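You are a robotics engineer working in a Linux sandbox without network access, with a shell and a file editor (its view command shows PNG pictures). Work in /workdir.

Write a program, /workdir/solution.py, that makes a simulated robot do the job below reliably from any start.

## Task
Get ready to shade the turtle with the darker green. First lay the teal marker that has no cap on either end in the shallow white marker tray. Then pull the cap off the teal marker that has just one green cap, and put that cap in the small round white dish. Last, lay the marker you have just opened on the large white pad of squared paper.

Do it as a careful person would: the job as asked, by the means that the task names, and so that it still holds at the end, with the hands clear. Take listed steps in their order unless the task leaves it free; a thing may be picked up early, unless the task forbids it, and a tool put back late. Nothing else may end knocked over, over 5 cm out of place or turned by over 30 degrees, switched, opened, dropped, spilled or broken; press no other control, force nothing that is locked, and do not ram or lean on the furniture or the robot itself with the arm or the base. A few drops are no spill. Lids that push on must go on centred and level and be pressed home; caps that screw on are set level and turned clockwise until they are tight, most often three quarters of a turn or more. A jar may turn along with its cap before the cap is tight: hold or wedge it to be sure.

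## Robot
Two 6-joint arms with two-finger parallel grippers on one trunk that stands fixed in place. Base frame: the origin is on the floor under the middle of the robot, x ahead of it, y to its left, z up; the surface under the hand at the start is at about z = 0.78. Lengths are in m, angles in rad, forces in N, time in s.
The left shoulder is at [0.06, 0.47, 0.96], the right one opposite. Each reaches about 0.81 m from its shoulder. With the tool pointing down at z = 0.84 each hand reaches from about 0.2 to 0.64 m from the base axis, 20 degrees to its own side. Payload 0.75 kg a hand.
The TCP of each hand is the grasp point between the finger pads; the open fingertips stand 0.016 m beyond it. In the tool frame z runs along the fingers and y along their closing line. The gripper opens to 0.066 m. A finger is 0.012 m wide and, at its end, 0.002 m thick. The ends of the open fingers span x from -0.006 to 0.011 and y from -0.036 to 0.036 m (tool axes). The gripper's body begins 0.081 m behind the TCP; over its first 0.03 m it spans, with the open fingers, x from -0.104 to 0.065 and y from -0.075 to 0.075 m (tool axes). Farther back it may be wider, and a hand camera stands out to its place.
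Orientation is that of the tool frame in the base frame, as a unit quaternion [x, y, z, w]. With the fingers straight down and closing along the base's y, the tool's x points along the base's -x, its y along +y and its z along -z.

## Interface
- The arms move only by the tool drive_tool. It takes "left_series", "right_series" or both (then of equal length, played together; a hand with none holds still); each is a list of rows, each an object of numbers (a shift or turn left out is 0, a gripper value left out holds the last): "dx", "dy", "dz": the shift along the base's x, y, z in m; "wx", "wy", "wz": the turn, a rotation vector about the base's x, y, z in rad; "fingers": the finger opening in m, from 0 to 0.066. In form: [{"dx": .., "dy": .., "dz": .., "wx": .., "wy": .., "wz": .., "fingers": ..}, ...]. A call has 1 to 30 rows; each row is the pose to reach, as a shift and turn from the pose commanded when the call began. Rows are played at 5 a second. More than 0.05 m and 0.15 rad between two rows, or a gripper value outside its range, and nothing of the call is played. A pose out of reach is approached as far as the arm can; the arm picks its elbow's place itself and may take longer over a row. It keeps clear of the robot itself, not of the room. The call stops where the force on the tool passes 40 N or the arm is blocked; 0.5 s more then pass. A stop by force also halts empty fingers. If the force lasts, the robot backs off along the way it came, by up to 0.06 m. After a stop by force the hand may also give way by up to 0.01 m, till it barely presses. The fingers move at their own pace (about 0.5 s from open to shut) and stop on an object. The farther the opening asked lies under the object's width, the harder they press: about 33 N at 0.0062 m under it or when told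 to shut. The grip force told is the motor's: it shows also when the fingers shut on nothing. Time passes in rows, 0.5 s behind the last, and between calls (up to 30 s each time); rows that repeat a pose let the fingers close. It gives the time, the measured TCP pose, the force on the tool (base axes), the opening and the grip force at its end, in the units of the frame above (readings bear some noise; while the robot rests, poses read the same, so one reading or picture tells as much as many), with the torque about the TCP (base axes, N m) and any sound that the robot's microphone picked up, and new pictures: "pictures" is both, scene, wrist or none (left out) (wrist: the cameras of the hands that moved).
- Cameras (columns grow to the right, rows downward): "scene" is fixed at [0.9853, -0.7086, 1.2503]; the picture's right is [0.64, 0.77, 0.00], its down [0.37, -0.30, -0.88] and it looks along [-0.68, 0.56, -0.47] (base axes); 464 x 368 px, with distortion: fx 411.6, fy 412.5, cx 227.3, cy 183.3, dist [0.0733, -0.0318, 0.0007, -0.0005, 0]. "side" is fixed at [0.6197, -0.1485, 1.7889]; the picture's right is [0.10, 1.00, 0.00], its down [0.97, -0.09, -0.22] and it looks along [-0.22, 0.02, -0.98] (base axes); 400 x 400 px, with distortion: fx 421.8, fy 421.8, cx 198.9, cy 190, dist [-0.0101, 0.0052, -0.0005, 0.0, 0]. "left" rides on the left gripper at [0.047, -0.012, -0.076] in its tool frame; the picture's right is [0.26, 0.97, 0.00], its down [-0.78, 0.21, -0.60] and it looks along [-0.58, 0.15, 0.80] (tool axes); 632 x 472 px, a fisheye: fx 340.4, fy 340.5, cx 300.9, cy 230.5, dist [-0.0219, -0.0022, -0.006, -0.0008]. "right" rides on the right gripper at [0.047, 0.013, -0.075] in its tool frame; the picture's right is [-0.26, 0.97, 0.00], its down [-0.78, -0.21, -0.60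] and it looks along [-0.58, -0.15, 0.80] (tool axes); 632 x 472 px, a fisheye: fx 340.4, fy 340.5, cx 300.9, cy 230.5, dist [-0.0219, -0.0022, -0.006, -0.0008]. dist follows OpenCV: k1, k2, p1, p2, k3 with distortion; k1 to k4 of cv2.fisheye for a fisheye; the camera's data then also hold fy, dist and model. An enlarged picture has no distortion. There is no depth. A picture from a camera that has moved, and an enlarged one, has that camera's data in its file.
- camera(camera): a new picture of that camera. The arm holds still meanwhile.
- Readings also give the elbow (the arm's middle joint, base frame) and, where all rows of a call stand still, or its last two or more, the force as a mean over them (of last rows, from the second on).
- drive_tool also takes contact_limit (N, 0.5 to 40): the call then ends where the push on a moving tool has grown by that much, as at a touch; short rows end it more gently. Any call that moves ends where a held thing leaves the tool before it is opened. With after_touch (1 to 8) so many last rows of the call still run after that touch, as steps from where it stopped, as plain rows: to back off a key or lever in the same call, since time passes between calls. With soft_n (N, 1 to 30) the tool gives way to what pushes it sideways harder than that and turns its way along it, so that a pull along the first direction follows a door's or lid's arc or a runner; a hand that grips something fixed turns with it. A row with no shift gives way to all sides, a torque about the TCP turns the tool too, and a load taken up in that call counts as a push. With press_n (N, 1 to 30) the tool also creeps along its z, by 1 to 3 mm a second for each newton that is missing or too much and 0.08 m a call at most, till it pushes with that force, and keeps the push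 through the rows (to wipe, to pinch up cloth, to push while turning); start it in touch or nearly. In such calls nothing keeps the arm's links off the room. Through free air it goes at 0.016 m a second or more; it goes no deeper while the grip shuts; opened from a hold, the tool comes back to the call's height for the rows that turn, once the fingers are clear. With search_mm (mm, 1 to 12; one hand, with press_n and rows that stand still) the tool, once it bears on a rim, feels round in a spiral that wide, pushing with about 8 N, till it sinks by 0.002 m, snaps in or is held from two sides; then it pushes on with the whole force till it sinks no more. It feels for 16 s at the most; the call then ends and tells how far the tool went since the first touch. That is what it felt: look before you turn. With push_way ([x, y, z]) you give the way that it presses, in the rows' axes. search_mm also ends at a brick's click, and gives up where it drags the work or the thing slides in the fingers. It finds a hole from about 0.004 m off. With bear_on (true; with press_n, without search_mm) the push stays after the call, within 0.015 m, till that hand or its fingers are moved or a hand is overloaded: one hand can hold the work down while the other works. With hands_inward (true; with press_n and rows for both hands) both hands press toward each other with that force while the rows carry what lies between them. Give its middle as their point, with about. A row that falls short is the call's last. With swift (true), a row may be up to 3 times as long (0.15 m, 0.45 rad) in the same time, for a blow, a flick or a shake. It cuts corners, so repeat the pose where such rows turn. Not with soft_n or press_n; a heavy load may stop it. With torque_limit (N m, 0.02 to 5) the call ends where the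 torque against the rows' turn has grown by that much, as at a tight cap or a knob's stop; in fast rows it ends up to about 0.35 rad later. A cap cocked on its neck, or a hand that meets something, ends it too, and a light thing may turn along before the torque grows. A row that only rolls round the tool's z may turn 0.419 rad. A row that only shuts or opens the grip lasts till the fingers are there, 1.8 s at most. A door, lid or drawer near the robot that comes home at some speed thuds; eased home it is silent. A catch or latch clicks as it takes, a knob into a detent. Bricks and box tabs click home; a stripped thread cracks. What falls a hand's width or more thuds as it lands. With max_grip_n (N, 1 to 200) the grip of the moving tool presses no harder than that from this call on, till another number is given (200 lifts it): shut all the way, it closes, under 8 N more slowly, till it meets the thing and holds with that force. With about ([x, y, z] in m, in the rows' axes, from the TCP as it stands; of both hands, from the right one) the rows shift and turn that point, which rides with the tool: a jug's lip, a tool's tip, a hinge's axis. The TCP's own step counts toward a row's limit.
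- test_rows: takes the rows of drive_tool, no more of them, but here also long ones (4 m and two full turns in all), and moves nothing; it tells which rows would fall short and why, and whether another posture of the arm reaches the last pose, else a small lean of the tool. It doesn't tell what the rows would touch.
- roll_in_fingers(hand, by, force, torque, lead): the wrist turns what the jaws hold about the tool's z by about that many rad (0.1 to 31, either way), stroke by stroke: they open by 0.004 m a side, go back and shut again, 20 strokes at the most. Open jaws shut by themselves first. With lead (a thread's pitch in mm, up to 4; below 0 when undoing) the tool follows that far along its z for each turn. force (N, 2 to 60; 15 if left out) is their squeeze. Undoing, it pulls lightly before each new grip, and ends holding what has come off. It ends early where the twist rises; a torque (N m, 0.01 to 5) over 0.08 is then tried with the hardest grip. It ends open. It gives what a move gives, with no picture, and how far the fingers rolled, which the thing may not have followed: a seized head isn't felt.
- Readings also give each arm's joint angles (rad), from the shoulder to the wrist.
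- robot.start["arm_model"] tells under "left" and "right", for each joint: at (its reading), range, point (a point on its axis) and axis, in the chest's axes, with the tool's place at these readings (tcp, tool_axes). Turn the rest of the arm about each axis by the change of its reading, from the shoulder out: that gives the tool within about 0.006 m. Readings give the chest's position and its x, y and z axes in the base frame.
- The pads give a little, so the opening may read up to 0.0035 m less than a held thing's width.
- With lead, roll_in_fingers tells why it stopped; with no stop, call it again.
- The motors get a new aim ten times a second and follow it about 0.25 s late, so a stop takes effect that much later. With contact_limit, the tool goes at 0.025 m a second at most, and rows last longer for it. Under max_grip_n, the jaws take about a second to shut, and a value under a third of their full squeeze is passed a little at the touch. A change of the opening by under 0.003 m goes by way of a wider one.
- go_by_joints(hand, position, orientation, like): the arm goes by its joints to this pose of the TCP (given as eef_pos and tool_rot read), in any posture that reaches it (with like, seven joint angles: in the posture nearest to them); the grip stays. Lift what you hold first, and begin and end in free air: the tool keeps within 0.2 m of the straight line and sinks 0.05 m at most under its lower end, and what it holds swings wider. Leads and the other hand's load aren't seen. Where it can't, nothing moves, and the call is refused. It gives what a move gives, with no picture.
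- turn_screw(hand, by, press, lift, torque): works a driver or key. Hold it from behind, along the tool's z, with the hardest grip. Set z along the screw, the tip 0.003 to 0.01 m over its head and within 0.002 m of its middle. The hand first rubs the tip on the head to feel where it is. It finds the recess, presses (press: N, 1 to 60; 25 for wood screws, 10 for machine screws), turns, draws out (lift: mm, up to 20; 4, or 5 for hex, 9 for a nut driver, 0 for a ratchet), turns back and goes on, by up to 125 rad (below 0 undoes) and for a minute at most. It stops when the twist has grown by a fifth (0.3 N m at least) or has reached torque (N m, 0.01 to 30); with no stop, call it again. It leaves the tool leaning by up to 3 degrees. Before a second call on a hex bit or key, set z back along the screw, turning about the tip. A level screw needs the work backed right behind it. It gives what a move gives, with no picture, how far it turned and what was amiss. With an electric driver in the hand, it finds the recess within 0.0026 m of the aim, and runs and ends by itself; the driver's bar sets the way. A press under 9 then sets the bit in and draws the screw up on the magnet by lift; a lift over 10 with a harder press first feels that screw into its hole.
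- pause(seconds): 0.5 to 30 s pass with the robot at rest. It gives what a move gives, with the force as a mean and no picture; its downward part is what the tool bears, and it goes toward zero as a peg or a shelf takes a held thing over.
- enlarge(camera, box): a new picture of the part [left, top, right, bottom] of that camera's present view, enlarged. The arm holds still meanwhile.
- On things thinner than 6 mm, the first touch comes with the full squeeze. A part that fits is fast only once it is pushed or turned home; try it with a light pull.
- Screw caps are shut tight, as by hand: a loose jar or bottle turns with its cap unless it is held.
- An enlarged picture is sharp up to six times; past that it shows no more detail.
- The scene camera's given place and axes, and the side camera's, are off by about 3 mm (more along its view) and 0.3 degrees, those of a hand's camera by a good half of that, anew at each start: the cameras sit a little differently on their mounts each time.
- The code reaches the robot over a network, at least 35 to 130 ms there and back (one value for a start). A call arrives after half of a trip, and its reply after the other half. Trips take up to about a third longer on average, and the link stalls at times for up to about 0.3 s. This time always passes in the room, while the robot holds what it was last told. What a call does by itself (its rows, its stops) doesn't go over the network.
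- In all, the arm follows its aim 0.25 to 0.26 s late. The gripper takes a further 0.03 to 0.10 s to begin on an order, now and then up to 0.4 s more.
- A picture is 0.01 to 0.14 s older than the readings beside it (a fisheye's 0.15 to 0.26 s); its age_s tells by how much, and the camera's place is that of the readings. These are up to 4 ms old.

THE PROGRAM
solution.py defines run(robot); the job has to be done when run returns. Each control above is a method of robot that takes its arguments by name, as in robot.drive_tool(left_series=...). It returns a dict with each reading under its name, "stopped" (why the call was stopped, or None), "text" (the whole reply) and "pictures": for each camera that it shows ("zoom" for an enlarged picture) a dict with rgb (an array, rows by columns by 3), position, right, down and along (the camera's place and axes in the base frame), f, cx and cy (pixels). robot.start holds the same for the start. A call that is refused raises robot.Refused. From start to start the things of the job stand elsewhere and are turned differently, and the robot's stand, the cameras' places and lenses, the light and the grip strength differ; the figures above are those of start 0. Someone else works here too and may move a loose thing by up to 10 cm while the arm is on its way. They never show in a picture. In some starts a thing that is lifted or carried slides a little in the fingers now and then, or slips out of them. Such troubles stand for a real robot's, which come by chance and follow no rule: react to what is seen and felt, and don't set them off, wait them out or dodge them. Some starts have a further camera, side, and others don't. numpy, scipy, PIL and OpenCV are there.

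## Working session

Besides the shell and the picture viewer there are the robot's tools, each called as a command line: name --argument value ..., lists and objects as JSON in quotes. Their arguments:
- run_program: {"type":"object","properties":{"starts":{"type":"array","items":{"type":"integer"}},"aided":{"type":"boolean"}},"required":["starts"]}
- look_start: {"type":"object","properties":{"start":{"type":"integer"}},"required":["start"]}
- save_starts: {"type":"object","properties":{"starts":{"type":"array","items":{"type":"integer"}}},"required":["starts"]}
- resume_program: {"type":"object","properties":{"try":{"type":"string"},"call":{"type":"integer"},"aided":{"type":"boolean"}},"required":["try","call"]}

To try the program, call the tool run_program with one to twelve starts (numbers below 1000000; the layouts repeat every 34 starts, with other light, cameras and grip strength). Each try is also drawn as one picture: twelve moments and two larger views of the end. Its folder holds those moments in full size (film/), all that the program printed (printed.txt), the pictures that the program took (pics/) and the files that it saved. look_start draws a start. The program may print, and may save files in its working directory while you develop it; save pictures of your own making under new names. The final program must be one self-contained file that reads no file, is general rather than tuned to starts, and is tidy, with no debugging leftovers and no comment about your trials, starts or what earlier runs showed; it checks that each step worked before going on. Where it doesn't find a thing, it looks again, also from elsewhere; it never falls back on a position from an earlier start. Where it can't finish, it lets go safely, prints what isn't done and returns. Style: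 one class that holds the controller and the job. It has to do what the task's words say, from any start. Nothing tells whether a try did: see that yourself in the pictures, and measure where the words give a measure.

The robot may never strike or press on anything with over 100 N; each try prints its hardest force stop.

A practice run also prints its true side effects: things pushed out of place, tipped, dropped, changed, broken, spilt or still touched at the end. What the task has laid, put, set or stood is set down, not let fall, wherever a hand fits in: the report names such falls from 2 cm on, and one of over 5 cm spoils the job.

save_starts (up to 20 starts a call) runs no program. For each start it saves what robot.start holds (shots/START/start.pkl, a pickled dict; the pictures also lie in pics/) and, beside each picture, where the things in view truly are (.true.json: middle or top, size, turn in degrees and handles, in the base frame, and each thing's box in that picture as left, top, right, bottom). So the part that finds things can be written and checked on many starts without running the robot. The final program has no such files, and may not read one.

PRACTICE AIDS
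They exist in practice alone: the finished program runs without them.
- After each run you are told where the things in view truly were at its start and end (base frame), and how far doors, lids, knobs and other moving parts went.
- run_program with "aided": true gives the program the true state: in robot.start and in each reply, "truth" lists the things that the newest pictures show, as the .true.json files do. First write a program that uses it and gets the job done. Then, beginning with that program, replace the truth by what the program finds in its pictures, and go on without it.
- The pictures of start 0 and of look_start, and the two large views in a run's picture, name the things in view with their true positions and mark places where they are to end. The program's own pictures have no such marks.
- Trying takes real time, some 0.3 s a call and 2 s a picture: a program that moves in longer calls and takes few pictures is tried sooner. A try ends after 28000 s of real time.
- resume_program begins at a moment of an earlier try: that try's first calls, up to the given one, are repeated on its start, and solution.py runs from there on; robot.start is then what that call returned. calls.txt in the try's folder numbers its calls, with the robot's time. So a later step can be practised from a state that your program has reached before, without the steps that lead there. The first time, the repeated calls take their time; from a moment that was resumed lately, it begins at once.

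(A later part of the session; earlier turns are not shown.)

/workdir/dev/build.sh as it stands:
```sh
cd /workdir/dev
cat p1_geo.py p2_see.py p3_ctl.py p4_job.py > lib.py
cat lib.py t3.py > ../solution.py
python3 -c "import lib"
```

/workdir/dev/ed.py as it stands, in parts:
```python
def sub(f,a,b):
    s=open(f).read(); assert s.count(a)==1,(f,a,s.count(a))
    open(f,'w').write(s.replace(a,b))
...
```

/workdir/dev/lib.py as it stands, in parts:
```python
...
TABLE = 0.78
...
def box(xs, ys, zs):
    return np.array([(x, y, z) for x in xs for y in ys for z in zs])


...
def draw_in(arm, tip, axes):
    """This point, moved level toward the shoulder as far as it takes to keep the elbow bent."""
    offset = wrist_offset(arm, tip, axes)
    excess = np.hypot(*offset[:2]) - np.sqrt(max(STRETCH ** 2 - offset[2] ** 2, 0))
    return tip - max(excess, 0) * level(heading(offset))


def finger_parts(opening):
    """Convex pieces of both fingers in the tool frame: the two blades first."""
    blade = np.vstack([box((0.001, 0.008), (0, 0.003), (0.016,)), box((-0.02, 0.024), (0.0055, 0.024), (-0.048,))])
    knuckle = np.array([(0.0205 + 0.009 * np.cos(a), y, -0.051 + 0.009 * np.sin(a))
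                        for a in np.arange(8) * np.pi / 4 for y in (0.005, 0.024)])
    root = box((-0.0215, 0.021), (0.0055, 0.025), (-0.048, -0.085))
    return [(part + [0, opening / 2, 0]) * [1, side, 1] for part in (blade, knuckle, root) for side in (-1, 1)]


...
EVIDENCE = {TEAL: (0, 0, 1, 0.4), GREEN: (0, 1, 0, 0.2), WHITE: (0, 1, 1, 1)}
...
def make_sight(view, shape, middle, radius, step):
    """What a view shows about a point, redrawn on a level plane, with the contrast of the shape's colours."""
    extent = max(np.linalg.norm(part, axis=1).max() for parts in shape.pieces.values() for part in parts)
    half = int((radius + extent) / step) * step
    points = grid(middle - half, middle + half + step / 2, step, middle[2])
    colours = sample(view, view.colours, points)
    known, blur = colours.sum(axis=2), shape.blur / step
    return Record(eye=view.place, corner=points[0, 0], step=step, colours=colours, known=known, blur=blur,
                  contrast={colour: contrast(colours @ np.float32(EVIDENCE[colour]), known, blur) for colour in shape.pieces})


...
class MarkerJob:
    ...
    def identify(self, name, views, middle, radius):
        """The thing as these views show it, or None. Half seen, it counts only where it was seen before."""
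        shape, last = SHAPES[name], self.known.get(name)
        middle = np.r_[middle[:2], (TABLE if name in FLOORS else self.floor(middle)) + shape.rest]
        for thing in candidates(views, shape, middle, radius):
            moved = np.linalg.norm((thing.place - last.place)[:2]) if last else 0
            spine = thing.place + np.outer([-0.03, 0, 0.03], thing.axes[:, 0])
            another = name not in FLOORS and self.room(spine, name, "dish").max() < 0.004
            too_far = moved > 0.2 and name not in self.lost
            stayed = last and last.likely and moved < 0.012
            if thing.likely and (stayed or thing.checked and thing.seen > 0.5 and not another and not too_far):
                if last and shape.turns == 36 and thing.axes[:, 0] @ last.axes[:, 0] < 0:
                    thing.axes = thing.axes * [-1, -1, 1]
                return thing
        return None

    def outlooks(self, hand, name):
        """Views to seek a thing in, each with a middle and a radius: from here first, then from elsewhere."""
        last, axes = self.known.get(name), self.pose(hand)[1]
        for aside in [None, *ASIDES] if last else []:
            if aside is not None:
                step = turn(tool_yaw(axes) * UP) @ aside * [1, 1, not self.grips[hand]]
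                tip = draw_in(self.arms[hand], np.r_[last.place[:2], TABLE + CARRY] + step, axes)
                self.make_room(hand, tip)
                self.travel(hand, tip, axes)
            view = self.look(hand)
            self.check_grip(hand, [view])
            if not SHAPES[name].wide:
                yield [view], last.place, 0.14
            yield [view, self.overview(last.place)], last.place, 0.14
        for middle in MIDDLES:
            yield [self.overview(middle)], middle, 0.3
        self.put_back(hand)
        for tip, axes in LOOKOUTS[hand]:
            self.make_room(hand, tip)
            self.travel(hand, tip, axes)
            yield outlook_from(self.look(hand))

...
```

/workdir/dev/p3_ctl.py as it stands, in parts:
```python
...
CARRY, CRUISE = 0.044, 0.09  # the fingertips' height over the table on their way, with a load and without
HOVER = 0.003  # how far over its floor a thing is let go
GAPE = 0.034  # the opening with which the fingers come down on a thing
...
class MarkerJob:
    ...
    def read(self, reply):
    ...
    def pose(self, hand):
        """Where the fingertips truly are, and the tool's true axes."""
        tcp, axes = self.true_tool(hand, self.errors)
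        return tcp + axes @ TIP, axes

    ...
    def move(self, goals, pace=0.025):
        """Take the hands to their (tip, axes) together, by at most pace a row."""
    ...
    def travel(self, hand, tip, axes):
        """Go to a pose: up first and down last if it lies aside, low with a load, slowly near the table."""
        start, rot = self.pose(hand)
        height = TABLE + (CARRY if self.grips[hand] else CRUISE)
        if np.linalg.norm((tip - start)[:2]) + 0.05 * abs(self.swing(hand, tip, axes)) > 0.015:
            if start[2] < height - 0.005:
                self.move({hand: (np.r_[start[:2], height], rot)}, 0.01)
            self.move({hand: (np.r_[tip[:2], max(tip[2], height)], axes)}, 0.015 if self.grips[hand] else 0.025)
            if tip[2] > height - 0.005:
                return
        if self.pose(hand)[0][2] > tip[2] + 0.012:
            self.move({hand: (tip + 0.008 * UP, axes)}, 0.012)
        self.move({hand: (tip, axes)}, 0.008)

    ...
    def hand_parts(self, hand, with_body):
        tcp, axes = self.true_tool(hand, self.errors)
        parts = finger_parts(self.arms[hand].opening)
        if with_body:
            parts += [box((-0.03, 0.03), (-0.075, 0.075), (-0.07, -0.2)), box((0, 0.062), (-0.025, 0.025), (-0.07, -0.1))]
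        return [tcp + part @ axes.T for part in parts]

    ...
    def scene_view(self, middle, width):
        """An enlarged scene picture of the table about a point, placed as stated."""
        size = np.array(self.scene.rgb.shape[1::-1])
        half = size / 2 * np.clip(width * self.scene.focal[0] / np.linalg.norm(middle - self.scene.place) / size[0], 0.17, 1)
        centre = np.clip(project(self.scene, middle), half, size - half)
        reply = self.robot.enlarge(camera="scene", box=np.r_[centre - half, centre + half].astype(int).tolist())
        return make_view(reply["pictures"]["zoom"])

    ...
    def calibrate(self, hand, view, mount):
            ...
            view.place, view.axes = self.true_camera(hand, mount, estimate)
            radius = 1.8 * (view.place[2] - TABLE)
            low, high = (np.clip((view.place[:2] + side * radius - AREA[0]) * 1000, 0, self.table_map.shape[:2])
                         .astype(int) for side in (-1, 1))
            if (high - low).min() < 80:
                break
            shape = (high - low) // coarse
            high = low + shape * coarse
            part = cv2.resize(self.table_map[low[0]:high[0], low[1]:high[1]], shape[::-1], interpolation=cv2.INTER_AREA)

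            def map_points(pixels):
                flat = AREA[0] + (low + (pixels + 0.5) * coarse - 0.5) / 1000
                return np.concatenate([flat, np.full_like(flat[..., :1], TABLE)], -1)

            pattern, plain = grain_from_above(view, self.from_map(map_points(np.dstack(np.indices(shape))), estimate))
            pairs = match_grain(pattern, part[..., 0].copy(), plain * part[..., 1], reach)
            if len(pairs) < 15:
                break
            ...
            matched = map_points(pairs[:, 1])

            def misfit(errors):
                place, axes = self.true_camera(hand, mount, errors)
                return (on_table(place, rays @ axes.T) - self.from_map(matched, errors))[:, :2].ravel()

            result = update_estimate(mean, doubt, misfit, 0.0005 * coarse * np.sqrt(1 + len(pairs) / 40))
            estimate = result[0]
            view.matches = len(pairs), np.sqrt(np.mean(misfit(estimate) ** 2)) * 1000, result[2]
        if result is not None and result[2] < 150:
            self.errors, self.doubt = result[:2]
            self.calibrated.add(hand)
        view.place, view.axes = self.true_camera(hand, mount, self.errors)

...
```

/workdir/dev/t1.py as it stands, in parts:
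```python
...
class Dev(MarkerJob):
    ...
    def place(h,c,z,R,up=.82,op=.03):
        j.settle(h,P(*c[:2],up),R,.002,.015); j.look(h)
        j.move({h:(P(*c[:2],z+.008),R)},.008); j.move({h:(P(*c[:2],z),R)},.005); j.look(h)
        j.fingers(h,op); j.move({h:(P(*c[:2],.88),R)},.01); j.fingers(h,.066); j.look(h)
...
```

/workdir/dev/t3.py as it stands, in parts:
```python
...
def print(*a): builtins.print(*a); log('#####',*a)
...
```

```bash
cd /workdir/dev; cp lib.py lib_v2.py; python3 - <<'E'
from ed import *
sub('p4_job.py',"""            if thing.likely and (stayed or thing.checked and thing.seen > 0.5 and not another and not too_far):
""","""            plain = thing.checked and thing.seen > (0.35 if thing.match > 0.85 else 0.5)
            if thing.likely and (stayed or plain and not another and not too_far):
""")
sub('p4_job.py',"""Half seen, it counts only where it was seen before.""","""Barely seen, it counts only where it was before.""")
sub('p4_job.py',"""                tip = draw_in(self.arms[hand], np.r_[last.place[:2], TABLE + CARRY] + step, axes)
""","""                tip = np.r_[last.place[:2], TABLE + CARRY] + step
                tip = draw_in(self.arms[hand], np.r_[max(tip[0], NEAREST), tip[1:]], axes)
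""")
sub('p3_ctl.py',"""HOVER = 0.003 ""","""NEAREST = 0.22  # how near the trunk a hand goes to look about
HOVER = 0.003 """)
sub('p3_ctl.py',"""            self.move({hand: (np.r_[tip[:2], max(tip[2], height)], axes)}, 0.015 if self.grips[hand] else 0.025)
""","""            above = np.r_[tip[:2], max(tip[2], height)]
            self.move({hand: (above, axes)}, 0.015 if self.grips[hand] else 0.025)
            if np.linalg.norm(self.pose(hand)[0] - above) > 0.01:
                self.move({hand: (above, axes)}, 0.015)
""")
sub('p3_ctl.py',"""            view.matches = len(pairs), np.sqrt(np.mean(misfit(estimate) ** 2)) * 1000, result[2]
""","")
sub('p2_see.py',"""    return Record(eye=view.place, corner=points[0, 0], step=step, colours=colours, known=known, blur=blur,
                  contrast={colour: contrast(colours @ np.float32(EVIDENCE[colour]), known, blur) for colour in shape.pieces})
""","""    contrasts = {colour: contrast(colours @ np.float32(EVIDENCE[colour]), known, blur) for colour in shape.pieces}
    return Record(eye=view.place, corner=points[0, 0], step=step, colours=colours, known=known, blur=blur,
                  contrast=contrasts)
""")
sub('p3_ctl.py',"""            parts += [box((-0.03, 0.03), (-0.075, 0.075), (-0.07, -0.2)), box((0, 0.062), (-0.025, 0.025), (-0.07, -0.1))]
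""","""            parts += HAND_BODY
""")
sub('p3_ctl.py',"""        half = size / 2 * np.clip(width * self.scene.focal[0] / np.linalg.norm(middle - self.scene.place) / size[0], 0.17, 1)
""","""        pixels = width * self.scene.focal[0] / np.linalg.norm(middle - self.scene.place)
        half = size / 2 * np.clip(pixels / size[0], 0.17, 1)
""")
sub('p3_ctl.py',"""            part = cv2.resize(self.table_map[low[0]:high[0], low[1]:high[1]], shape[::-1], interpolation=cv2.INTER_AREA)
""","""            part = self.table_map[low[0]:high[0], low[1]:high[1]]
            part = cv2.resize(part, shape[::-1], interpolation=cv2.INTER_AREA)
""")
sub('p1_geo.py',"""def finger_parts(opening):""","""HAND_BODY = [box((-0.03, 0.03), (-0.075, 0.075), (-0.07, -0.2)), box((0, 0.062), (-0.025, 0.025), (-0.07, -0.1))]


def finger_parts(opening):""")
E
sh build.sh; awk 'length>120{print FILENAME": "FNR": "length}' lib.py; python3 -m pyflakes lib.py 2>&1 | head; python3 - <<'E'
import re,ast
s=open('/workdir/dev/lib.py').read()
t=ast.parse(s)
names=[]
for n in ast.walk(t):
    if isinstance(n,(ast.FunctionDef,ast.ClassDef)): names.append(n.name)
for n in t.body:
    if isinstance(n,ast.Assign):
        for x in ast.walk(n):
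            if isinstance(x,ast.Name) and isinstance(x.ctx,ast.Store): names.append(x.id)
print([n for n in set(names) if len(re.findall(r'\b'+n+r'\b',s))<2])
E
wc lib.py; python3 st.py 012; python3 st.py 015
```

```text
python3.13: No module named pyflakes
['__init__']
 1150  7143 58366 lib.py
18 F27r err5.5 bare 0.53 capp 0.78 open 0.58 cap 0.71 tray 0.79 pad 0.85 dish 0.94 gz -3.1..3.4 tilt6 nomatch2 NF0 BAD0 real 632.
19 F26r err5.6 bare 0.50 capp 0.57 open 0.52 cap 0.71 tray 0.83 pad 0.82 dish 0.93 gz -2.7..1.8 tilt2 nomatch1 NF0 BAD0 real 628.
20 F25r err5.8 bare 0.50 capp 0.75 open 0.53 cap 0.70 tray 0.73 pad 0.80 dish 0.95 gz -2.0..0.9 tilt3 nomatch0 NF0 BAD0 real 620.
21 F25r err3.0 bare 0.52 capp 0.77 open 0.56 cap 0.69 tray 0.84 pad 0.85 dish 0.93 gz -2.2..0.7 tilt2 nomatch0 NF0 BAD0 real 648.
22 F26l err6.0 bare 0.52 capp 0.76 open 0.31 cap 0.73 tray 0.81 pad 0.65 dish 0.94 gz -4.3..0.9 tilt3 nomatch1 NF5 BAD0 real 1173
23 F27r err5.5 bare 0.50 capp 0.77 open 0.53 cap 0.70 tray 0.76 pad 0.83 dish 0.95 gz -3.2..-0.1 tilt2 nomatch0 NF0 BAD0 real 606.
24 F29l err3.9 bare 0.53 capp 0.83 open 0.54 cap 0.71 tray 0.78 pad 0.84 dish 0.94 gz -2.8..2.4 tilt2 nomatch2 NF0 BAD0 real 603.
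25 F26r err3.0 bare 0.52 capp 0.82 open 0.54 cap 0.70 tray 0.72 pad 0.66 dish 0.93 gz -2.8..1.8 tilt2 nomatch1 NF0 BAD0 real 644.
24 F32l err12.1 bare 0.52 capp 0.79 open 0.54 cap 0.71 tray 0.76 pad 0.83 dish 0.93 gz -2.0..1.3 tilt4 nomatch2 NF1 BAD0 real 1057
33 F30r err5.4 bare 0.52 capp 0.48 open 0.54 cap 0.70 tray 0.78 pad 0.83 dish 0.90 gz -3.1..1.9 tilt2 nomatch2 NF0 BAD0 real 983.
34 F31r err6.2 bare 0.52 capp 0.56 open 0.54 cap 0.71 tray 0.83 pad 0.69 dish 0.93 gz -3.2..0.2 tilt2 nomatch1 NF0 BAD0 real 829.
35 F30r err8.3 bare 0.43 capp 0.55 open 0.53 cap 0.72 tray 0.81 pad 0.80 dish 0.92 gz -3.3..2.6 tilt3 nomatch0 NF5 BAD0 real 920.
36 F28r err65.9 bare 0.53 capp 0.68 open 0.53 cap 0.72 tray 0.77 pad 0.84 dish 0.86 gz -4.6..1.4 tilt2 nomatch3 NF12 BAD0 real 1142
37 F29l err5.4 bare 0.51 capp 0.71 open 0.52 cap 0.72 tray 0.72 pad 0.79 dish 0.90 gz -2.6..2.0 tilt2 nomatch4 NF1 BAD0 real 1053
38 F30r err6.4 bare 0.48 capp 0.76 open 0.54 cap 0.71 tray 0.80 pad 0.82 dish 0.92 gz -3.9..1.5 tilt2 nomatch0 NF2 BAD0 real 967.
39 F28l err5.4 bare 0.52 capp 0.50 open 0.49 cap 0.70 tray 0.73 pad 0.74 dish 0.92 gz -4.0..2.6 tilt2 nomatch0 NF2 BAD0 real 1058
```

```bash
cd /workdir; cp dev/lib.py solution.py; python3 -c "import solution"; df -h . | tail -1; du -sh runs
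```

```text
/dev/vda        252G  2.9G   79G   4% /
1.3G	runs
```

run_program --starts '[102,103,104,105,106,107,108,109,110,111,112,113]' --aided false

```text
start 102: the program ran to its end; ended at 385 s after 169 calls; force stops 0; side effects: none; picture: runs/016_start102/film.png
truly, at the start (base frame, m): light green marker middle [0.37, -0.135, 0.786], turned 0.0 degrees; marker tray top [0.38, -0.37, 0.782], turned 90.0 degrees; dark green marker middle [0.45, -0.015, 0.787], turned 0.0 degrees; dark green brush tip cap middle [0.45, 0.032, 0.787], turned 0.0 degrees; bead dish top [0.317, 0.202, 0.787], turned -168.0 degrees; grid paper pad middle [0.644, -0.244, 0.782], turned 1.0 degrees; bead dish middle [0.317, 0.202, 0.797], turned -168.0 degrees; sky blue brush tip cap middle [0.316, -0.371, 0.791], turned 89.0 degrees; sky blue marker middle [0.363, -0.372, 0.791], turned 89.0 degrees; marker tray middle [0.38, -0.37, 0.786], turned 90.0 degrees; pink brush tip cap middle [0.318, -0.411, 0.791], turned 90.0 degrees; stamp scrubber middle [0.575, 0.29, 0.786], turned -88.0 degrees; pink marker middle [0.365, -0.411, 0.791], turned 90.0 degrees; sky blue fine tip cap middle [0.44, -0.373, 0.791], turned -91.0 degrees; yellow brush tip cap middle [0.32, -0.451, 0.791], turned 91.0 degrees; pink fine tip cap middle [0.442, -0.411, 0.791], turned -90.0 degrees
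truly, at the end (base frame, m): light green marker middle [0.393, -0.318, 0.79], turned -90.0 degrees; marker tray top [0.38, -0.37, 0.782], turned 90.0 degrees; dark green marker middle [0.676, -0.261, 0.79], turned -52.0 degrees; dark green brush tip cap middle [0.32, 0.207, 0.794], turned 2.0 degrees; bead dish top [0.32, 0.203, 0.787], turned -169.0 degrees; grid paper pad middle [0.644, -0.244, 0.782], turned 1.0 degrees; pink marker middle [0.365, -0.411, 0.791], turned 90.0 degrees; sky blue marker middle [0.363, -0.372, 0.791], turned 89.0 degrees; yellow marker middle [0.367, -0.45, 0.791], turned 91.0 degrees; pink fine tip cap middle [0.442, -0.411, 0.791], turned -90.0 degrees; bead dish middle [0.32, 0.203, 0.797], turned -169.0 degrees; sky blue fine tip cap middle [0.44, -0.373, 0.791], turned -91.0 degrees; pink brush tip cap middle [0.318, -0.411, 0.791], turned 90.0 degrees; yellow fine tip cap middle [0.444, -0.449, 0.791], turned -89.0 degrees; marker tray middle [0.38, -0.37, 0.786], turned 90.0 degrees; yellow brush tip cap middle [0.32, -0.451, 0.791], turned 91.0 degrees
truly, parts that move: spray button slides from 0 (shut) to 6 (open) mm: -0 at the start, -0 to -0 on the way, -0 at the end; turtle stamp case lid turns from 0 (shut) to 178 (open) degrees: -0 at the start, -0 to -0 on the way, -0 at the end; square punch ram slides from 0 (shut) to 8 (open) mm: -0 at the start, -0 to -0 on the way, -0 at the end; square punch lever turns from 0 (shut) to 20 (open) degrees: -0 at the start, -0 to -0 on the way, -0 at the end
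The job is done.

start 103: the program ran to its end; ended at 353 s after 158 calls; force stops 0; side effects: none; picture: runs/016_start103/film.png
truly, at the start (base frame, m): light green marker middle [0.37, -0.185, 0.786], turned 0.0 degrees; marker tray top [0.38, -0.42, 0.782], turned 90.0 degrees; dark green marker middle [0.45, -0.065, 0.787], turned 0.0 degrees; dark green brush tip cap middle [0.45, -0.018, 0.787], turned 0.0 degrees; bead dish top [0.427, 0.138, 0.787], turned 90.0 degrees; grid paper pad middle [0.607, -0.286, 0.782], turned 19.0 degrees; bead dish middle [0.427, 0.138, 0.797], turned 90.0 degrees; sky blue brush tip cap middle [0.316, -0.421, 0.791], turned 89.0 degrees; sky blue marker middle [0.363, -0.422, 0.791], turned 89.0 degrees; marker tray middle [0.38, -0.42, 0.786], turned 90.0 degrees; stamp scrubber middle [0.575, 0.24, 0.786], turned -88.0 degrees; sky blue fine tip cap middle [0.44, -0.423, 0.791], turned -91.0 degrees; pink brush tip cap middle [0.318, -0.461, 0.791], turned 90.0 degrees; pink marker middle [0.365, -0.461, 0.791], turned 90.0 degrees; pink fine tip cap middle [0.442, -0.461, 0.791], turned -90.0 degrees; light green fine tip cap middle [0.692, 0.003, 0.787], turned 61.0 degrees
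truly, at the end (base frame, m): light green marker middle [0.39, -0.367, 0.79], turned -90.0 degrees; marker tray top [0.38, -0.42, 0.782], turned 90.0 degrees; dark green marker middle [0.645, -0.294, 0.79], turned -34.0 degrees; dark green brush tip cap middle [0.429, 0.138, 0.794], turned 1.0 degrees; bead dish top [0.427, 0.138, 0.787], turned 90.0 degrees; grid paper pad middle [0.607, -0.286, 0.782], turned 19.0 degrees; sky blue marker middle [0.363, -0.422, 0.791], turned 89.0 degrees; pink marker middle [0.365, -0.461, 0.791], turned 90.0 degrees; sky blue fine tip cap middle [0.44, -0.423, 0.791], turned -91.0 degrees; marker tray middle [0.38, -0.42, 0.786], turned 90.0 degrees; sky blue brush tip cap middle [0.316, -0.421, 0.791], turned 89.0 degrees; pink fine tip cap middle [0.442, -0.461, 0.791], turned -90.0 degrees; pink brush tip cap middle [0.318, -0.461, 0.791], turned 90.0 degrees; yellow marker middle [0.367, -0.5, 0.791], turned 91.0 degrees; yellow fine tip cap middle [0.444, -0.499, 0.791], turned -89.0 degrees; yellow brush tip cap middle [0.32, -0.501, 0.791], turned 91.0 degrees
truly, parts that move: spray button slides from 0 (shut) to 6 (open) mm: -0 at the start, -0 to -0 on the way, -0 at the end; turtle stamp case lid turns from 0 (shut) to 178 (open) degrees: -0 at the start, -0 to -0 on the way, -0 at the end; square punch lever turns from 0 (shut) to 20 (open) degrees: -0 at the start, -0 to -0 on the way, -0 at the end
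The job is done.

start 104: the program ran to its end; ended at 369 s after 173 calls; force stops 0; side effects: none; picture: runs/016_start104/film.png
truly, at the start (base frame, m): light green marker middle [0.32, -0.235, 0.786], turned 0.0 degrees; marker tray top [0.33, -0.47, 0.782], turned 90.0 degrees; dark green marker middle [0.4, -0.115, 0.787], turned 0.0 degrees; dark green brush tip cap middle [0.4, -0.068, 0.787], turned 0.0 degrees; bead dish top [0.257, 0.011, 0.787], turned -6.0 degrees; grid paper pad middle [0.533, -0.29, 0.782], turned -92.0 degrees; bead dish middle [0.257, 0.011, 0.797], turned -6.0 degrees; sky blue marker middle [0.313, -0.472, 0.791], turned 89.0 degrees; sky blue brush tip cap middle [0.266, -0.471, 0.791], turned 89.0 degrees; marker tray middle [0.33, -0.47, 0.786], turned 90.0 degrees; sky blue fine tip cap middle [0.39, -0.473, 0.791], turned -91.0 degrees; pink marker middle [0.315, -0.511, 0.791], turned 90.0 degrees; pink brush tip cap middle [0.268, -0.511, 0.791], turned 90.0 degrees; pink fine tip cap middle [0.392, -0.511, 0.791], turned -90.0 degrees; yellow marker middle [0.317, -0.55, 0.791], turned 91.0 degrees; yellow brush tip cap middle [0.27, -0.551, 0.791], turned 91.0 degrees
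truly, at the end (base frame, m): light green marker middle [0.343, -0.418, 0.79], turned -91.0 degrees; marker tray top [0.33, -0.47, 0.782], turned 90.0 degrees; dark green marker middle [0.49, -0.293, 0.79], turned 35.0 degrees; dark green brush tip cap middle [0.257, 0.013, 0.794], turned 1.0 degrees; bead dish top [0.257, 0.011, 0.787], turned -6.0 degrees; grid paper pad middle [0.533, -0.29, 0.782], turned -92.0 degrees; sky blue fine tip cap middle [0.39, -0.473, 0.791], turned -91.0 degrees; sky blue marker middle [0.313, -0.472, 0.791], turned 89.0 degrees; pink fine tip cap middle [0.392, -0.511, 0.791], turned -90.0 degrees; marker tray middle [0.33, -0.47, 0.786], turned 90.0 degrees; pink marker middle [0.315, -0.511, 0.791], turned 90.0 degrees; sky blue brush tip cap middle [0.266, -0.471, 0.791], turned 89.0 degrees; stamp cleaner spray middle [0.53, 0.325, 0.83], turned -90.0 degrees; yellow fine tip cap middle [0.394, -0.549, 0.791], turned -89.0 degrees; yellow marker middle [0.317, -0.55, 0.791], turned 91.0 degrees; pink brush tip cap middle [0.268, -0.511, 0.791], turned 90.0 degrees
truly, parts that move: spray button slides from 0 (shut) to 6 (open) mm: -0 at the start, -0 to -0 on the way, -0 at the end
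The job is done.

start 105: the program ran to its end; ended at 351 s after 160 calls; force stops 0; side effects: none; picture: runs/016_start105/film.png
truly, at the start (base frame, m): light green marker middle [0.37, -0.185, 0.786], turned 0.0 degrees; marker tray top [0.38, -0.42, 0.782], turned 90.0 degrees; dark green marker middle [0.45, -0.065, 0.787], turned 0.0 degrees; dark green brush tip cap middle [0.45, -0.018, 0.787], turned 0.0 degrees; bead dish top [0.299, 0.025, 0.787], turned -101.0 degrees; grid paper pad middle [0.612, -0.31, 0.782], turned -97.0 degrees; bead dish middle [0.299, 0.025, 0.797], turned -101.0 degrees; sky blue fine tip cap middle [0.44, -0.423, 0.791], turned -91.0 degrees; pink fine tip cap middle [0.442, -0.461, 0.791], turned -90.0 degrees; sky blue marker middle [0.363, -0.422, 0.791], turned 89.0 degrees; pink marker middle [0.365, -0.461, 0.791], turned 90.0 degrees; marker tray middle [0.38, -0.42, 0.786], turned 90.0 degrees; yellow fine tip cap middle [0.444, -0.499, 0.791], turned -89.0 degrees; yellow marker middle [0.367, -0.5, 0.791], turned 91.0 degrees; sky blue brush tip cap middle [0.316, -0.421, 0.791], turned 89.0 degrees; pink brush tip cap middle [0.318, -0.461, 0.791], turned 90.0 degrees
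truly, at the end (base frame, m): light green marker middle [0.392, -0.369, 0.79], turned -90.0 degrees; marker tray top [0.38, -0.42, 0.782], turned 90.0 degrees; dark green marker middle [0.56, -0.295, 0.79], turned 9.0 degrees; dark green brush tip cap middle [0.3, 0.025, 0.794], turned -2.0 degrees; bead dish top [0.299, 0.025, 0.787], turned -101.0 degrees; grid paper pad middle [0.612, -0.31, 0.782], turned -97.0 degrees; sky blue marker middle [0.363, -0.422, 0.791], turned 89.0 degrees; pink marker middle [0.365, -0.461, 0.791], turned 90.0 degrees; sky blue fine tip cap middle [0.44, -0.423, 0.791], turned -91.0 degrees; marker tray middle [0.38, -0.42, 0.786], turned 90.0 degrees; sky blue brush tip cap middle [0.316, -0.421, 0.791], turned 89.0 degrees; pink fine tip cap middle [0.442, -0.461, 0.791], turned -90.0 degrees; pink brush tip cap middle [0.318, -0.461, 0.791], turned 90.0 degrees; yellow marker middle [0.367, -0.5, 0.791], turned 91.0 degrees; yellow fine tip cap middle [0.444, -0.499, 0.791], turned -89.0 degrees; yellow brush tip cap middle [0.32, -0.501, 0.791], turned 91.0 degrees
truly, parts that move: spray button slides from 0 (shut) to 6 (open) mm: -0 at the start, -0 to -0 on the way, -0 at the end
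The job is done.

start 106: the program ran to its end; ended at 368 s after 160 calls; force stops 0; side effects: none; picture: runs/016_start106/film.png
truly, at the start (base frame, m): light green marker middle [0.37, -0.185, 0.786], turned 0.0 degrees; marker tray top [0.38, -0.42, 0.782], turned 90.0 degrees; dark green marker middle [0.45, -0.065, 0.787], turned 0.0 degrees; dark green brush tip cap middle [0.45, -0.018, 0.787], turned 0.0 degrees; bead dish top [0.404, 0.088, 0.787], turned 81.0 degrees; grid paper pad middle [0.608, -0.192, 0.782], turned 68.0 degrees; bead dish middle [0.404, 0.088, 0.797], turned 81.0 degrees; sky blue marker middle [0.363, -0.422, 0.791], turned 89.0 degrees; sky blue brush tip cap middle [0.316, -0.421, 0.791], turned 89.0 degrees; marker tray middle [0.38, -0.42, 0.786], turned 90.0 degrees; pink marker middle [0.365, -0.461, 0.791], turned 90.0 degrees; sky blue fine tip cap middle [0.44, -0.423, 0.791], turned -91.0 degrees; pink brush tip cap middle [0.318, -0.461, 0.791], turned 90.0 degrees; pink fine tip cap middle [0.442, -0.461, 0.791], turned -90.0 degrees; yellow marker middle [0.367, -0.5, 0.791], turned 91.0 degrees; yellow brush tip cap middle [0.32, -0.501, 0.791], turned 91.0 degrees
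truly, at the end (base frame, m): light green marker middle [0.394, -0.366, 0.79], turned -89.0 degrees; marker tray top [0.38, -0.42, 0.782], turned 90.0 degrees; dark green marker middle [0.662, -0.212, 0.79], turned -45.0 degrees; dark green brush tip cap middle [0.4, 0.088, 0.794], turned 3.0 degrees; bead dish top [0.404, 0.088, 0.787], turned 81.0 degrees; grid paper pad middle [0.608, -0.192, 0.782], turned 68.0 degrees; sky blue marker middle [0.363, -0.422, 0.791], turned 89.0 degrees; sky blue fine tip cap middle [0.44, -0.423, 0.791], turned -91.0 degrees; pink marker middle [0.365, -0.461, 0.791], turned 90.0 degrees; marker tray middle [0.38, -0.42, 0.786], turned 90.0 degrees; sky blue brush tip cap middle [0.316, -0.421, 0.791], turned 89.0 degrees; pink fine tip cap middle [0.442, -0.461, 0.791], turned -90.0 degrees; pink brush tip cap middle [0.318, -0.461, 0.791], turned 90.0 degrees; yellow marker middle [0.367, -0.5, 0.791], turned 91.0 degrees; yellow fine tip cap middle [0.444, -0.499, 0.791], turned -89.0 degrees; yellow brush tip cap middle [0.32, -0.501, 0.791], turned 91.0 degrees
truly, parts that move: spray button slides from 0 (shut) to 6 (open) mm: -0 at the start, -0 to -0 on the way, -0 at the end; turtle stamp case lid turns from 0 (shut) to 178 (open) degrees: -0 at the start, -0 to -0 on the way, -0 at the end
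The job is done.

start 107: the program ran to its end; ended at 365 s after 159 calls; force stops 0; side effects: none; picture: runs/016_start107/film.png
truly, at the start (base frame, m): light green marker middle [0.32, -0.185, 0.786], turned 0.0 degrees; marker tray top [0.33, -0.42, 0.782], turned 90.0 degrees; dark green marker middle [0.4, -0.065, 0.787], turned 0.0 degrees; dark green brush tip cap middle [0.4, -0.018, 0.787], turned 0.0 degrees; bead dish top [0.409, 0.152, 0.787], turned 13.0 degrees; grid paper pad middle [0.536, -0.26, 0.782], turned -2.0 degrees; bead dish middle [0.409, 0.152, 0.797], turned 13.0 degrees; sky blue marker middle [0.313, -0.422, 0.791], turned 89.0 degrees; sky blue fine tip cap middle [0.39, -0.423, 0.791], turned -91.0 degrees; marker tray middle [0.33, -0.42, 0.786], turned 90.0 degrees; pink marker middle [0.315, -0.461, 0.791], turned 90.0 degrees; sky blue brush tip cap middle [0.266, -0.421, 0.791], turned 89.0 degrees; pink fine tip cap middle [0.392, -0.461, 0.791], turned -90.0 degrees; pink brush tip cap middle [0.268, -0.461, 0.791], turned 90.0 degrees; yellow marker middle [0.317, -0.5, 0.791], turned 91.0 degrees; yellow fine tip cap middle [0.394, -0.499, 0.791], turned -89.0 degrees
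truly, at the end (base frame, m): light green marker middle [0.341, -0.367, 0.79], turned -90.0 degrees; marker tray top [0.33, -0.42, 0.782], turned 90.0 degrees; dark green marker middle [0.591, -0.258, 0.79], turned -25.0 degrees; dark green brush tip cap middle [0.409, 0.153, 0.794], turned 0.0 degrees; bead dish top [0.409, 0.152, 0.787], turned 13.0 degrees; grid paper pad middle [0.536, -0.26, 0.782], turned -2.0 degrees; sky blue fine tip cap middle [0.39, -0.423, 0.791], turned -91.0 degrees; pink fine tip cap middle [0.392, -0.461, 0.791], turned -90.0 degrees; sky blue marker middle [0.313, -0.422, 0.791], turned 89.0 degrees; pink marker middle [0.315, -0.461, 0.791], turned 90.0 degrees; yellow fine tip cap middle [0.394, -0.499, 0.791], turned -89.0 degrees; marker tray middle [0.33, -0.42, 0.786], turned 90.0 degrees; yellow marker middle [0.317, -0.5, 0.791], turned 91.0 degrees; sky blue brush tip cap middle [0.266, -0.421, 0.791], turned 89.0 degrees; pink brush tip cap middle [0.268, -0.461, 0.791], turned 90.0 degrees; yellow brush tip cap middle [0.27, -0.501, 0.791], turned 91.0 degrees
truly, parts that move: spray button slides from 0 (shut) to 6 (open) mm: -0 at the start, -0 to -0 on the way, -0 at the end; turtle stamp case lid turns from 0 (shut) to 178 (open) degrees: -0 at the start, -0 to -0 on the way, -0 at the end
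The job is done.

start 108: the program ran to its end; ended at 349 s after 158 calls; force stops 0; side effects: none; picture: runs/016_start108/film.png
truly, at the start (base frame, m): light green marker middle [0.32, -0.185, 0.786], turned 0.0 degrees; marker tray top [0.33, -0.42, 0.782], turned 90.0 degrees; dark green marker middle [0.4, -0.065, 0.787], turned 0.0 degrees; dark green brush tip cap middle [0.4, -0.018, 0.787], turned 0.0 degrees; bead dish top [0.365, 0.19, 0.787], turned -148.0 degrees; grid paper pad middle [0.553, -0.204, 0.782], turned -107.0 degrees; bead dish middle [0.365, 0.19, 0.797], turned -148.0 degrees; sky blue fine tip cap middle [0.39, -0.423, 0.791], turned -91.0 degrees; sky blue marker middle [0.313, -0.422, 0.791], turned 89.0 degrees; marker tray middle [0.33, -0.42, 0.786], turned 90.0 degrees; pink fine tip cap middle [0.392, -0.461, 0.791], turned -90.0 degrees; turtle card strip middle [0.557, -0.171, 0.784]; pink marker middle [0.315, -0.461, 0.791], turned 90.0 degrees; sky blue brush tip cap middle [0.266, -0.421, 0.791], turned 89.0 degrees; stamp scrubber middle [0.525, 0.24, 0.786], turned -88.0 degrees; light green fine tip cap middle [0.642, 0.003, 0.787], turned 61.0 degrees
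truly, at the end (base frame, m): light green marker middle [0.346, -0.366, 0.79], turned -89.0 degrees; marker tray top [0.33, -0.42, 0.782], turned 90.0 degrees; dark green marker middle [0.513, -0.2, 0.79], turned 20.0 degrees; dark green brush tip cap middle [0.365, 0.189, 0.794], turned 1.0 degrees; bead dish top [0.365, 0.19, 0.787], turned -148.0 degrees; grid paper pad middle [0.553, -0.204, 0.782], turned -107.0 degrees; sky blue fine tip cap middle [0.39, -0.423, 0.791], turned -91.0 degrees; pink fine tip cap middle [0.392, -0.461, 0.791], turned -90.0 degrees; spray button middle [0.53, 0.375, 0.892], slid to -0.0 (shut 0.0, open 0.006); sky blue marker middle [0.313, -0.422, 0.791], turned 89.0 degrees; pink marker middle [0.315, -0.461, 0.791], turned 90.0 degrees; marker tray middle [0.33, -0.42, 0.786], turned 90.0 degrees; yellow fine tip cap middle [0.394, -0.499, 0.791], turned -89.0 degrees; bead dish middle [0.365, 0.19, 0.797], turned -148.0 degrees; yellow marker middle [0.317, -0.5, 0.791], turned 91.0 degrees; sky blue brush tip cap middle [0.266, -0.421, 0.791], turned 89.0 degrees
truly, parts that move: spray button slides from 0 (shut) to 6 (open) mm: -0 at the start, -0 to -0 on the way, -0 at the end; turtle stamp case lid turns from 0 (shut) to 178 (open) degrees: -0 at the start, -0 to -0 on the way, -0 at the end
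The job is done.

start 109: the program ran to its end; ended at 360 s after 158 calls; force stops 0; side effects: none; picture: runs/016_start109/film.png
truly, at the start (base frame, m): light green marker middle [0.37, -0.185, 0.786], turned 0.0 degrees; marker tray top [0.38, -0.42, 0.782], turned 90.0 degrees; dark green marker middle [0.45, -0.065, 0.787], turned 0.0 degrees; dark green brush tip cap middle [0.45, -0.018, 0.787], turned 0.0 degrees; bead dish top [0.357, 0.19, 0.787], turned 97.0 degrees; grid paper pad middle [0.629, -0.346, 0.782], turned 100.0 degrees; sky blue marker middle [0.363, -0.422, 0.791], turned 89.0 degrees; sky blue brush tip cap middle [0.316, -0.421, 0.791], turned 89.0 degrees; marker tray middle [0.38, -0.42, 0.786], turned 90.0 degrees; sky blue fine tip cap middle [0.44, -0.423, 0.791], turned -91.0 degrees; pink marker middle [0.365, -0.461, 0.791], turned 90.0 degrees; pink brush tip cap middle [0.318, -0.461, 0.791], turned 90.0 degrees; pink fine tip cap middle [0.442, -0.461, 0.791], turned -90.0 degrees; yellow marker middle [0.367, -0.5, 0.791], turned 91.0 degrees; yellow brush tip cap middle [0.32, -0.501, 0.791], turned 91.0 degrees; yellow fine tip cap middle [0.444, -0.499, 0.791], turned -89.0 degrees
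truly, at the end (base frame, m): light green marker middle [0.391, -0.37, 0.79], turned -90.0 degrees; marker tray top [0.38, -0.42, 0.782], turned 90.0 degrees; dark green marker middle [0.655, -0.309, 0.79], turned -33.0 degrees; dark green brush tip cap middle [0.36, 0.189, 0.794], turned 0.0 degrees; bead dish top [0.357, 0.19, 0.787], turned 97.0 degrees; grid paper pad middle [0.629, -0.346, 0.782], turned 100.0 degrees; sky blue marker middle [0.363, -0.422, 0.791], turned 89.0 degrees; pink marker middle [0.365, -0.461, 0.791], turned 90.0 degrees; sky blue fine tip cap middle [0.44, -0.423, 0.791], turned -91.0 degrees; marker tray middle [0.38, -0.42, 0.786], turned 90.0 degrees; sky blue brush tip cap middle [0.316, -0.421, 0.791], turned 89.0 degrees; pink fine tip cap middle [0.442, -0.461, 0.791], turned -90.0 degrees; pink brush tip cap middle [0.318, -0.461, 0.791], turned 90.0 degrees; bead dish middle [0.357, 0.19, 0.797], turned 97.0 degrees; yellow marker middle [0.367, -0.5, 0.791], turned 91.0 degrees; yellow fine tip cap middle [0.444, -0.499, 0.791], turned -89.0 degrees
truly, parts that move: spray button slides from 0 (shut) to 6 (open) mm: -0 at the start, -0 to -0 on the way, -0 at the end; turtle stamp case lid turns from 0 (shut) to 178 (open) degrees: -0 at the start, -0 to -0 on the way, -0 at the end; square punch ram slides from 0 (shut) to 8 (open) mm: -0 at the start, -0 to -0 on the way, -0 at the end; square punch lever turns from 0 (shut) to 20 (open) degrees: -0 at the start, -0 to -0 on the way, -0 at the end
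The job is done.

start 110: the program ran to its end; ended at 348 s after 159 calls; force stops 0; side effects: none; picture: runs/016_start110/film.png
truly, at the start (base frame, m): light green marker middle [0.32, -0.135, 0.786], turned 0.0 degrees; marker tray top [0.33, -0.37, 0.782], turned 90.0 degrees; dark green marker middle [0.4, -0.015, 0.787], turned 0.0 degrees; dark green brush tip cap middle [0.4, 0.032, 0.787], turned 0.0 degrees; bead dish top [0.272, 0.043, 0.787], turned -73.0 degrees; grid paper pad middle [0.548, -0.161, 0.782], turned 165.0 degrees; bead dish middle [0.272, 0.043, 0.797], turned -73.0 degrees; sky blue fine tip cap middle [0.39, -0.373, 0.791], turned -91.0 degrees; pink fine tip cap middle [0.392, -0.411, 0.791], turned -90.0 degrees; sky blue marker middle [0.313, -0.372, 0.791], turned 89.0 degrees; yellow fine tip cap middle [0.394, -0.449, 0.791], turned -89.0 degrees; pink marker middle [0.315, -0.411, 0.791], turned 90.0 degrees; marker tray middle [0.33, -0.37, 0.786], turned 90.0 degrees; yellow marker middle [0.317, -0.45, 0.791], turned 91.0 degrees; sky blue brush tip cap middle [0.266, -0.371, 0.791], turned 89.0 degrees; pink brush tip cap middle [0.268, -0.411, 0.791], turned 90.0 degrees
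truly, at the end (base frame, m): light green marker middle [0.34, -0.319, 0.79], turned -90.0 degrees; marker tray top [0.33, -0.37, 0.782], turned 90.0 degrees; dark green marker middle [0.507, -0.133, 0.79], turned -18.0 degrees; dark green brush tip cap middle [0.272, 0.04, 0.794], turned 1.0 degrees; bead dish top [0.272, 0.043, 0.787], turned -73.0 degrees; grid paper pad middle [0.548, -0.161, 0.782], turned 165.0 degrees; pink fine tip cap middle [0.392, -0.411, 0.791], turned -90.0 degrees; sky blue fine tip cap middle [0.39, -0.373, 0.791], turned -91.0 degrees; yellow fine tip cap middle [0.394, -0.449, 0.791], turned -89.0 degrees; pink marker middle [0.315, -0.411, 0.791], turned 90.0 degrees; yellow marker middle [0.317, -0.45, 0.791], turned 91.0 degrees; sky blue marker middle [0.313, -0.372, 0.791], turned 89.0 degrees; marker tray middle [0.33, -0.37, 0.786], turned 90.0 degrees; pink brush tip cap middle [0.268, -0.411, 0.791], turned 90.0 degrees; yellow brush tip cap middle [0.27, -0.451, 0.791], turned 91.0 degrees; sky blue brush tip cap middle [0.266, -0.371, 0.791], turned 89.0 degrees
truly, parts that move: spray button slides from 0 (shut) to 6 (open) mm: -0 at the start, -0 to -0 on the way, -0 at the end; turtle stamp case lid turns from 0 (shut) to 178 (open) degrees: -0 at the start, -0 to -0 on the way, -0 at the end
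The job is done.

start 111: the program ran to its end; ended at 357 s after 158 calls; force stops 0; side effects: none; picture: runs/016_start111/film.png
truly, at the start (base frame, m): light green marker middle [0.37, -0.185, 0.786], turned 0.0 degrees; marker tray top [0.38, -0.42, 0.782], turned 90.0 degrees; dark green marker middle [0.45, -0.065, 0.787], turned 0.0 degrees; dark green brush tip cap middle [0.45, -0.018, 0.787], turned 0.0 degrees; bead dish top [0.328, 0.139, 0.787], turned 163.0 degrees; grid paper pad middle [0.607, -0.267, 0.782], turned -67.0 degrees; bead dish middle [0.328, 0.139, 0.797], turned 163.0 degrees; sky blue marker middle [0.363, -0.422, 0.791], turned 89.0 degrees; sky blue brush tip cap middle [0.316, -0.421, 0.791], turned 89.0 degrees; marker tray middle [0.38, -0.42, 0.786], turned 90.0 degrees; sky blue fine tip cap middle [0.44, -0.423, 0.791], turned -91.0 degrees; pink marker middle [0.365, -0.461, 0.791], turned 90.0 degrees; pink brush tip cap middle [0.318, -0.461, 0.791], turned 90.0 degrees; pink fine tip cap middle [0.442, -0.461, 0.791], turned -90.0 degrees; turtle card strip middle [0.589, -0.239, 0.784]; yellow marker middle [0.367, -0.5, 0.791], turned 91.0 degrees
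truly, at the end (base frame, m): light green marker middle [0.395, -0.369, 0.79], turned -91.0 degrees; marker tray top [0.38, -0.42, 0.782], turned 90.0 degrees; dark green marker middle [0.573, -0.276, 0.79], turned -1.0 degrees; dark green brush tip cap middle [0.328, 0.14, 0.794], turned 1.0 degrees; bead dish top [0.328, 0.139, 0.787], turned 163.0 degrees; grid paper pad middle [0.607, -0.267, 0.782], turned -67.0 degrees; sky blue marker middle [0.363, -0.422, 0.791], turned 89.0 degrees; pink marker middle [0.365, -0.461, 0.791], turned 90.0 degrees; sky blue fine tip cap middle [0.44, -0.423, 0.791], turned -91.0 degrees; marker tray middle [0.38, -0.42, 0.786], turned 90.0 degrees; sky blue brush tip cap middle [0.316, -0.421, 0.791], turned 89.0 degrees; pink fine tip cap middle [0.442, -0.461, 0.791], turned -90.0 degrees; pink brush tip cap middle [0.318, -0.461, 0.791], turned 90.0 degrees; yellow marker middle [0.367, -0.5, 0.791], turned 91.0 degrees; yellow fine tip cap middle [0.444, -0.499, 0.791], turned -89.0 degrees; yellow brush tip cap middle [0.32, -0.501, 0.791], turned 91.0 degrees
truly, parts that move: spray button slides from 0 (shut) to 6 (open) mm: -0 at the start, -0 to -0 on the way, -0 at the end; turtle stamp case lid turns from 0 (shut) to 178 (open) degrees: -0 at the start, -0 to -0 on the way, -0 at the end
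The job is done.

start 112: the program ran to its end; ended at 383 s after 182 calls; force stops 0; side effects: none; picture: runs/016_start112/film.png
truly, at the start (base frame, m): light green marker middle [0.32, -0.185, 0.786], turned 0.0 degrees; marker tray top [0.33, -0.42, 0.782], turned 90.0 degrees; dark green marker middle [0.4, -0.065, 0.787], turned 0.0 degrees; dark green brush tip cap middle [0.4, -0.018, 0.787], turned 0.0 degrees; bead dish top [0.259, 0.045, 0.787], turned -164.0 degrees; grid paper pad middle [0.573, -0.29, 0.782], turned -83.0 degrees; bead dish middle [0.259, 0.045, 0.797], turned -164.0 degrees; sky blue marker middle [0.313, -0.422, 0.791], turned 89.0 degrees; marker tray middle [0.33, -0.42, 0.786], turned 90.0 degrees; sky blue fine tip cap middle [0.39, -0.423, 0.791], turned -91.0 degrees; sky blue brush tip cap middle [0.266, -0.421, 0.791], turned 89.0 degrees; pink marker middle [0.315, -0.461, 0.791], turned 90.0 degrees; pink brush tip cap middle [0.268, -0.461, 0.791], turned 90.0 degrees; pink fine tip cap middle [0.392, -0.461, 0.791], turned -90.0 degrees; yellow marker middle [0.317, -0.5, 0.791], turned 91.0 degrees; yellow fine tip cap middle [0.394, -0.499, 0.791], turned -89.0 degrees
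truly, at the end (base frame, m): light green marker middle [0.346, -0.368, 0.79], turned -90.0 degrees; marker tray top [0.33, -0.42, 0.782], turned 90.0 degrees; dark green marker middle [0.517, -0.29, 0.79], turned 23.0 degrees; dark green brush tip cap middle [0.259, 0.048, 0.794], turned -3.0 degrees; bead dish top [0.258, 0.047, 0.787], turned -164.0 degrees; grid paper pad middle [0.573, -0.29, 0.782], turned -83.0 degrees; sky blue fine tip cap middle [0.39, -0.423, 0.791], turned -91.0 degrees; pink fine tip cap middle [0.392, -0.461, 0.791], turned -90.0 degrees; sky blue marker middle [0.313, -0.422, 0.791], turned 89.0 degrees; pink marker middle [0.315, -0.461, 0.791], turned 90.0 degrees; marker tray middle [0.33, -0.42, 0.786], turned 90.0 degrees; yellow fine tip cap middle [0.394, -0.499, 0.791], turned -89.0 degrees; yellow marker middle [0.317, -0.5, 0.791], turned 91.0 degrees; sky blue brush tip cap middle [0.266, -0.421, 0.791], turned 89.0 degrees; pink brush tip cap middle [0.268, -0.461, 0.791], turned 90.0 degrees; yellow brush tip cap middle [0.27, -0.501, 0.791], turned 91.0 degrees
truly, parts that move: spray button slides from 0 (shut) to 6 (open) mm: -0 at the start, -0 to -0 on the way, -0 at the end; square punch ram slides from 0 (shut) to 8 (open) mm: -0 at the start, -0 to -0 on the way, -0 at the end; turtle stamp case lid turns from 0 (shut) to 178 (open) degrees: -0 at the start, -0 to -0 on the way, -0 at the end
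The job is done.

start 113: the program ran to its end; ended at 365 s after 159 calls; force stops 0; side effects: none; picture: runs/016_start113/film.png
truly, at the start (base frame, m): light green marker middle [0.32, -0.135, 0.786], turned 0.0 degrees; marker tray top [0.33, -0.37, 0.782], turned 90.0 degrees; dark green marker middle [0.4, -0.015, 0.787], turned 0.0 degrees; dark green brush tip cap middle [0.4, 0.032, 0.787], turned 0.0 degrees; bead dish top [0.256, 0.209, 0.787], turned -9.0 degrees; grid paper pad middle [0.544, -0.136, 0.782], turned 92.0 degrees; bead dish middle [0.256, 0.209, 0.797], turned -9.0 degrees; sky blue marker middle [0.313, -0.372, 0.791], turned 89.0 degrees; sky blue fine tip cap middle [0.39, -0.373, 0.791], turned -91.0 degrees; marker tray middle [0.33, -0.37, 0.786], turned 90.0 degrees; sky blue brush tip cap middle [0.266, -0.371, 0.791], turned 89.0 degrees; pink marker middle [0.315, -0.411, 0.791], turned 90.0 degrees; pink fine tip cap middle [0.392, -0.411, 0.791], turned -90.0 degrees; pink brush tip cap middle [0.268, -0.411, 0.791], turned 90.0 degrees; yellow marker middle [0.317, -0.45, 0.791], turned 91.0 degrees; yellow fine tip cap middle [0.394, -0.449, 0.791], turned -89.0 degrees
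truly, at the end (base frame, m): light green marker middle [0.344, -0.316, 0.79], turned -90.0 degrees; marker tray top [0.33, -0.37, 0.782], turned 90.0 degrees; dark green marker middle [0.582, -0.113, 0.79], turned -31.0 degrees; dark green brush tip cap middle [0.256, 0.208, 0.794], turned 6.0 degrees; bead dish top [0.256, 0.209, 0.787], turned -9.0 degrees; grid paper pad middle [0.544, -0.136, 0.782], turned 92.0 degrees; pink fine tip cap middle [0.392, -0.411, 0.791], turned -90.0 degrees; sky blue fine tip cap middle [0.39, -0.373, 0.791], turned -91.0 degrees; yellow fine tip cap middle [0.394, -0.449, 0.791], turned -89.0 degrees; pink marker middle [0.315, -0.411, 0.791], turned 90.0 degrees; yellow marker middle [0.317, -0.45, 0.791], turned 91.0 degrees; sky blue marker middle [0.313, -0.372, 0.791], turned 89.0 degrees; bead dish middle [0.256, 0.209, 0.797], turned -9.0 degrees; marker tray middle [0.33, -0.37, 0.786], turned 90.0 degrees; pink brush tip cap middle [0.268, -0.411, 0.791], turned 90.0 degrees; yellow brush tip cap middle [0.27, -0.451, 0.791], turned 91.0 degrees
truly, parts that move: spray button slides from 0 (shut) to 6 (open) mm: -0 at the start, -0 to -0 on the way, -0 at the end; turtle stamp case lid turns from 0 (shut) to 178 (open) degrees: -0 at the start, -0 to -0 on the way, -0 at the end
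The job is done.
```

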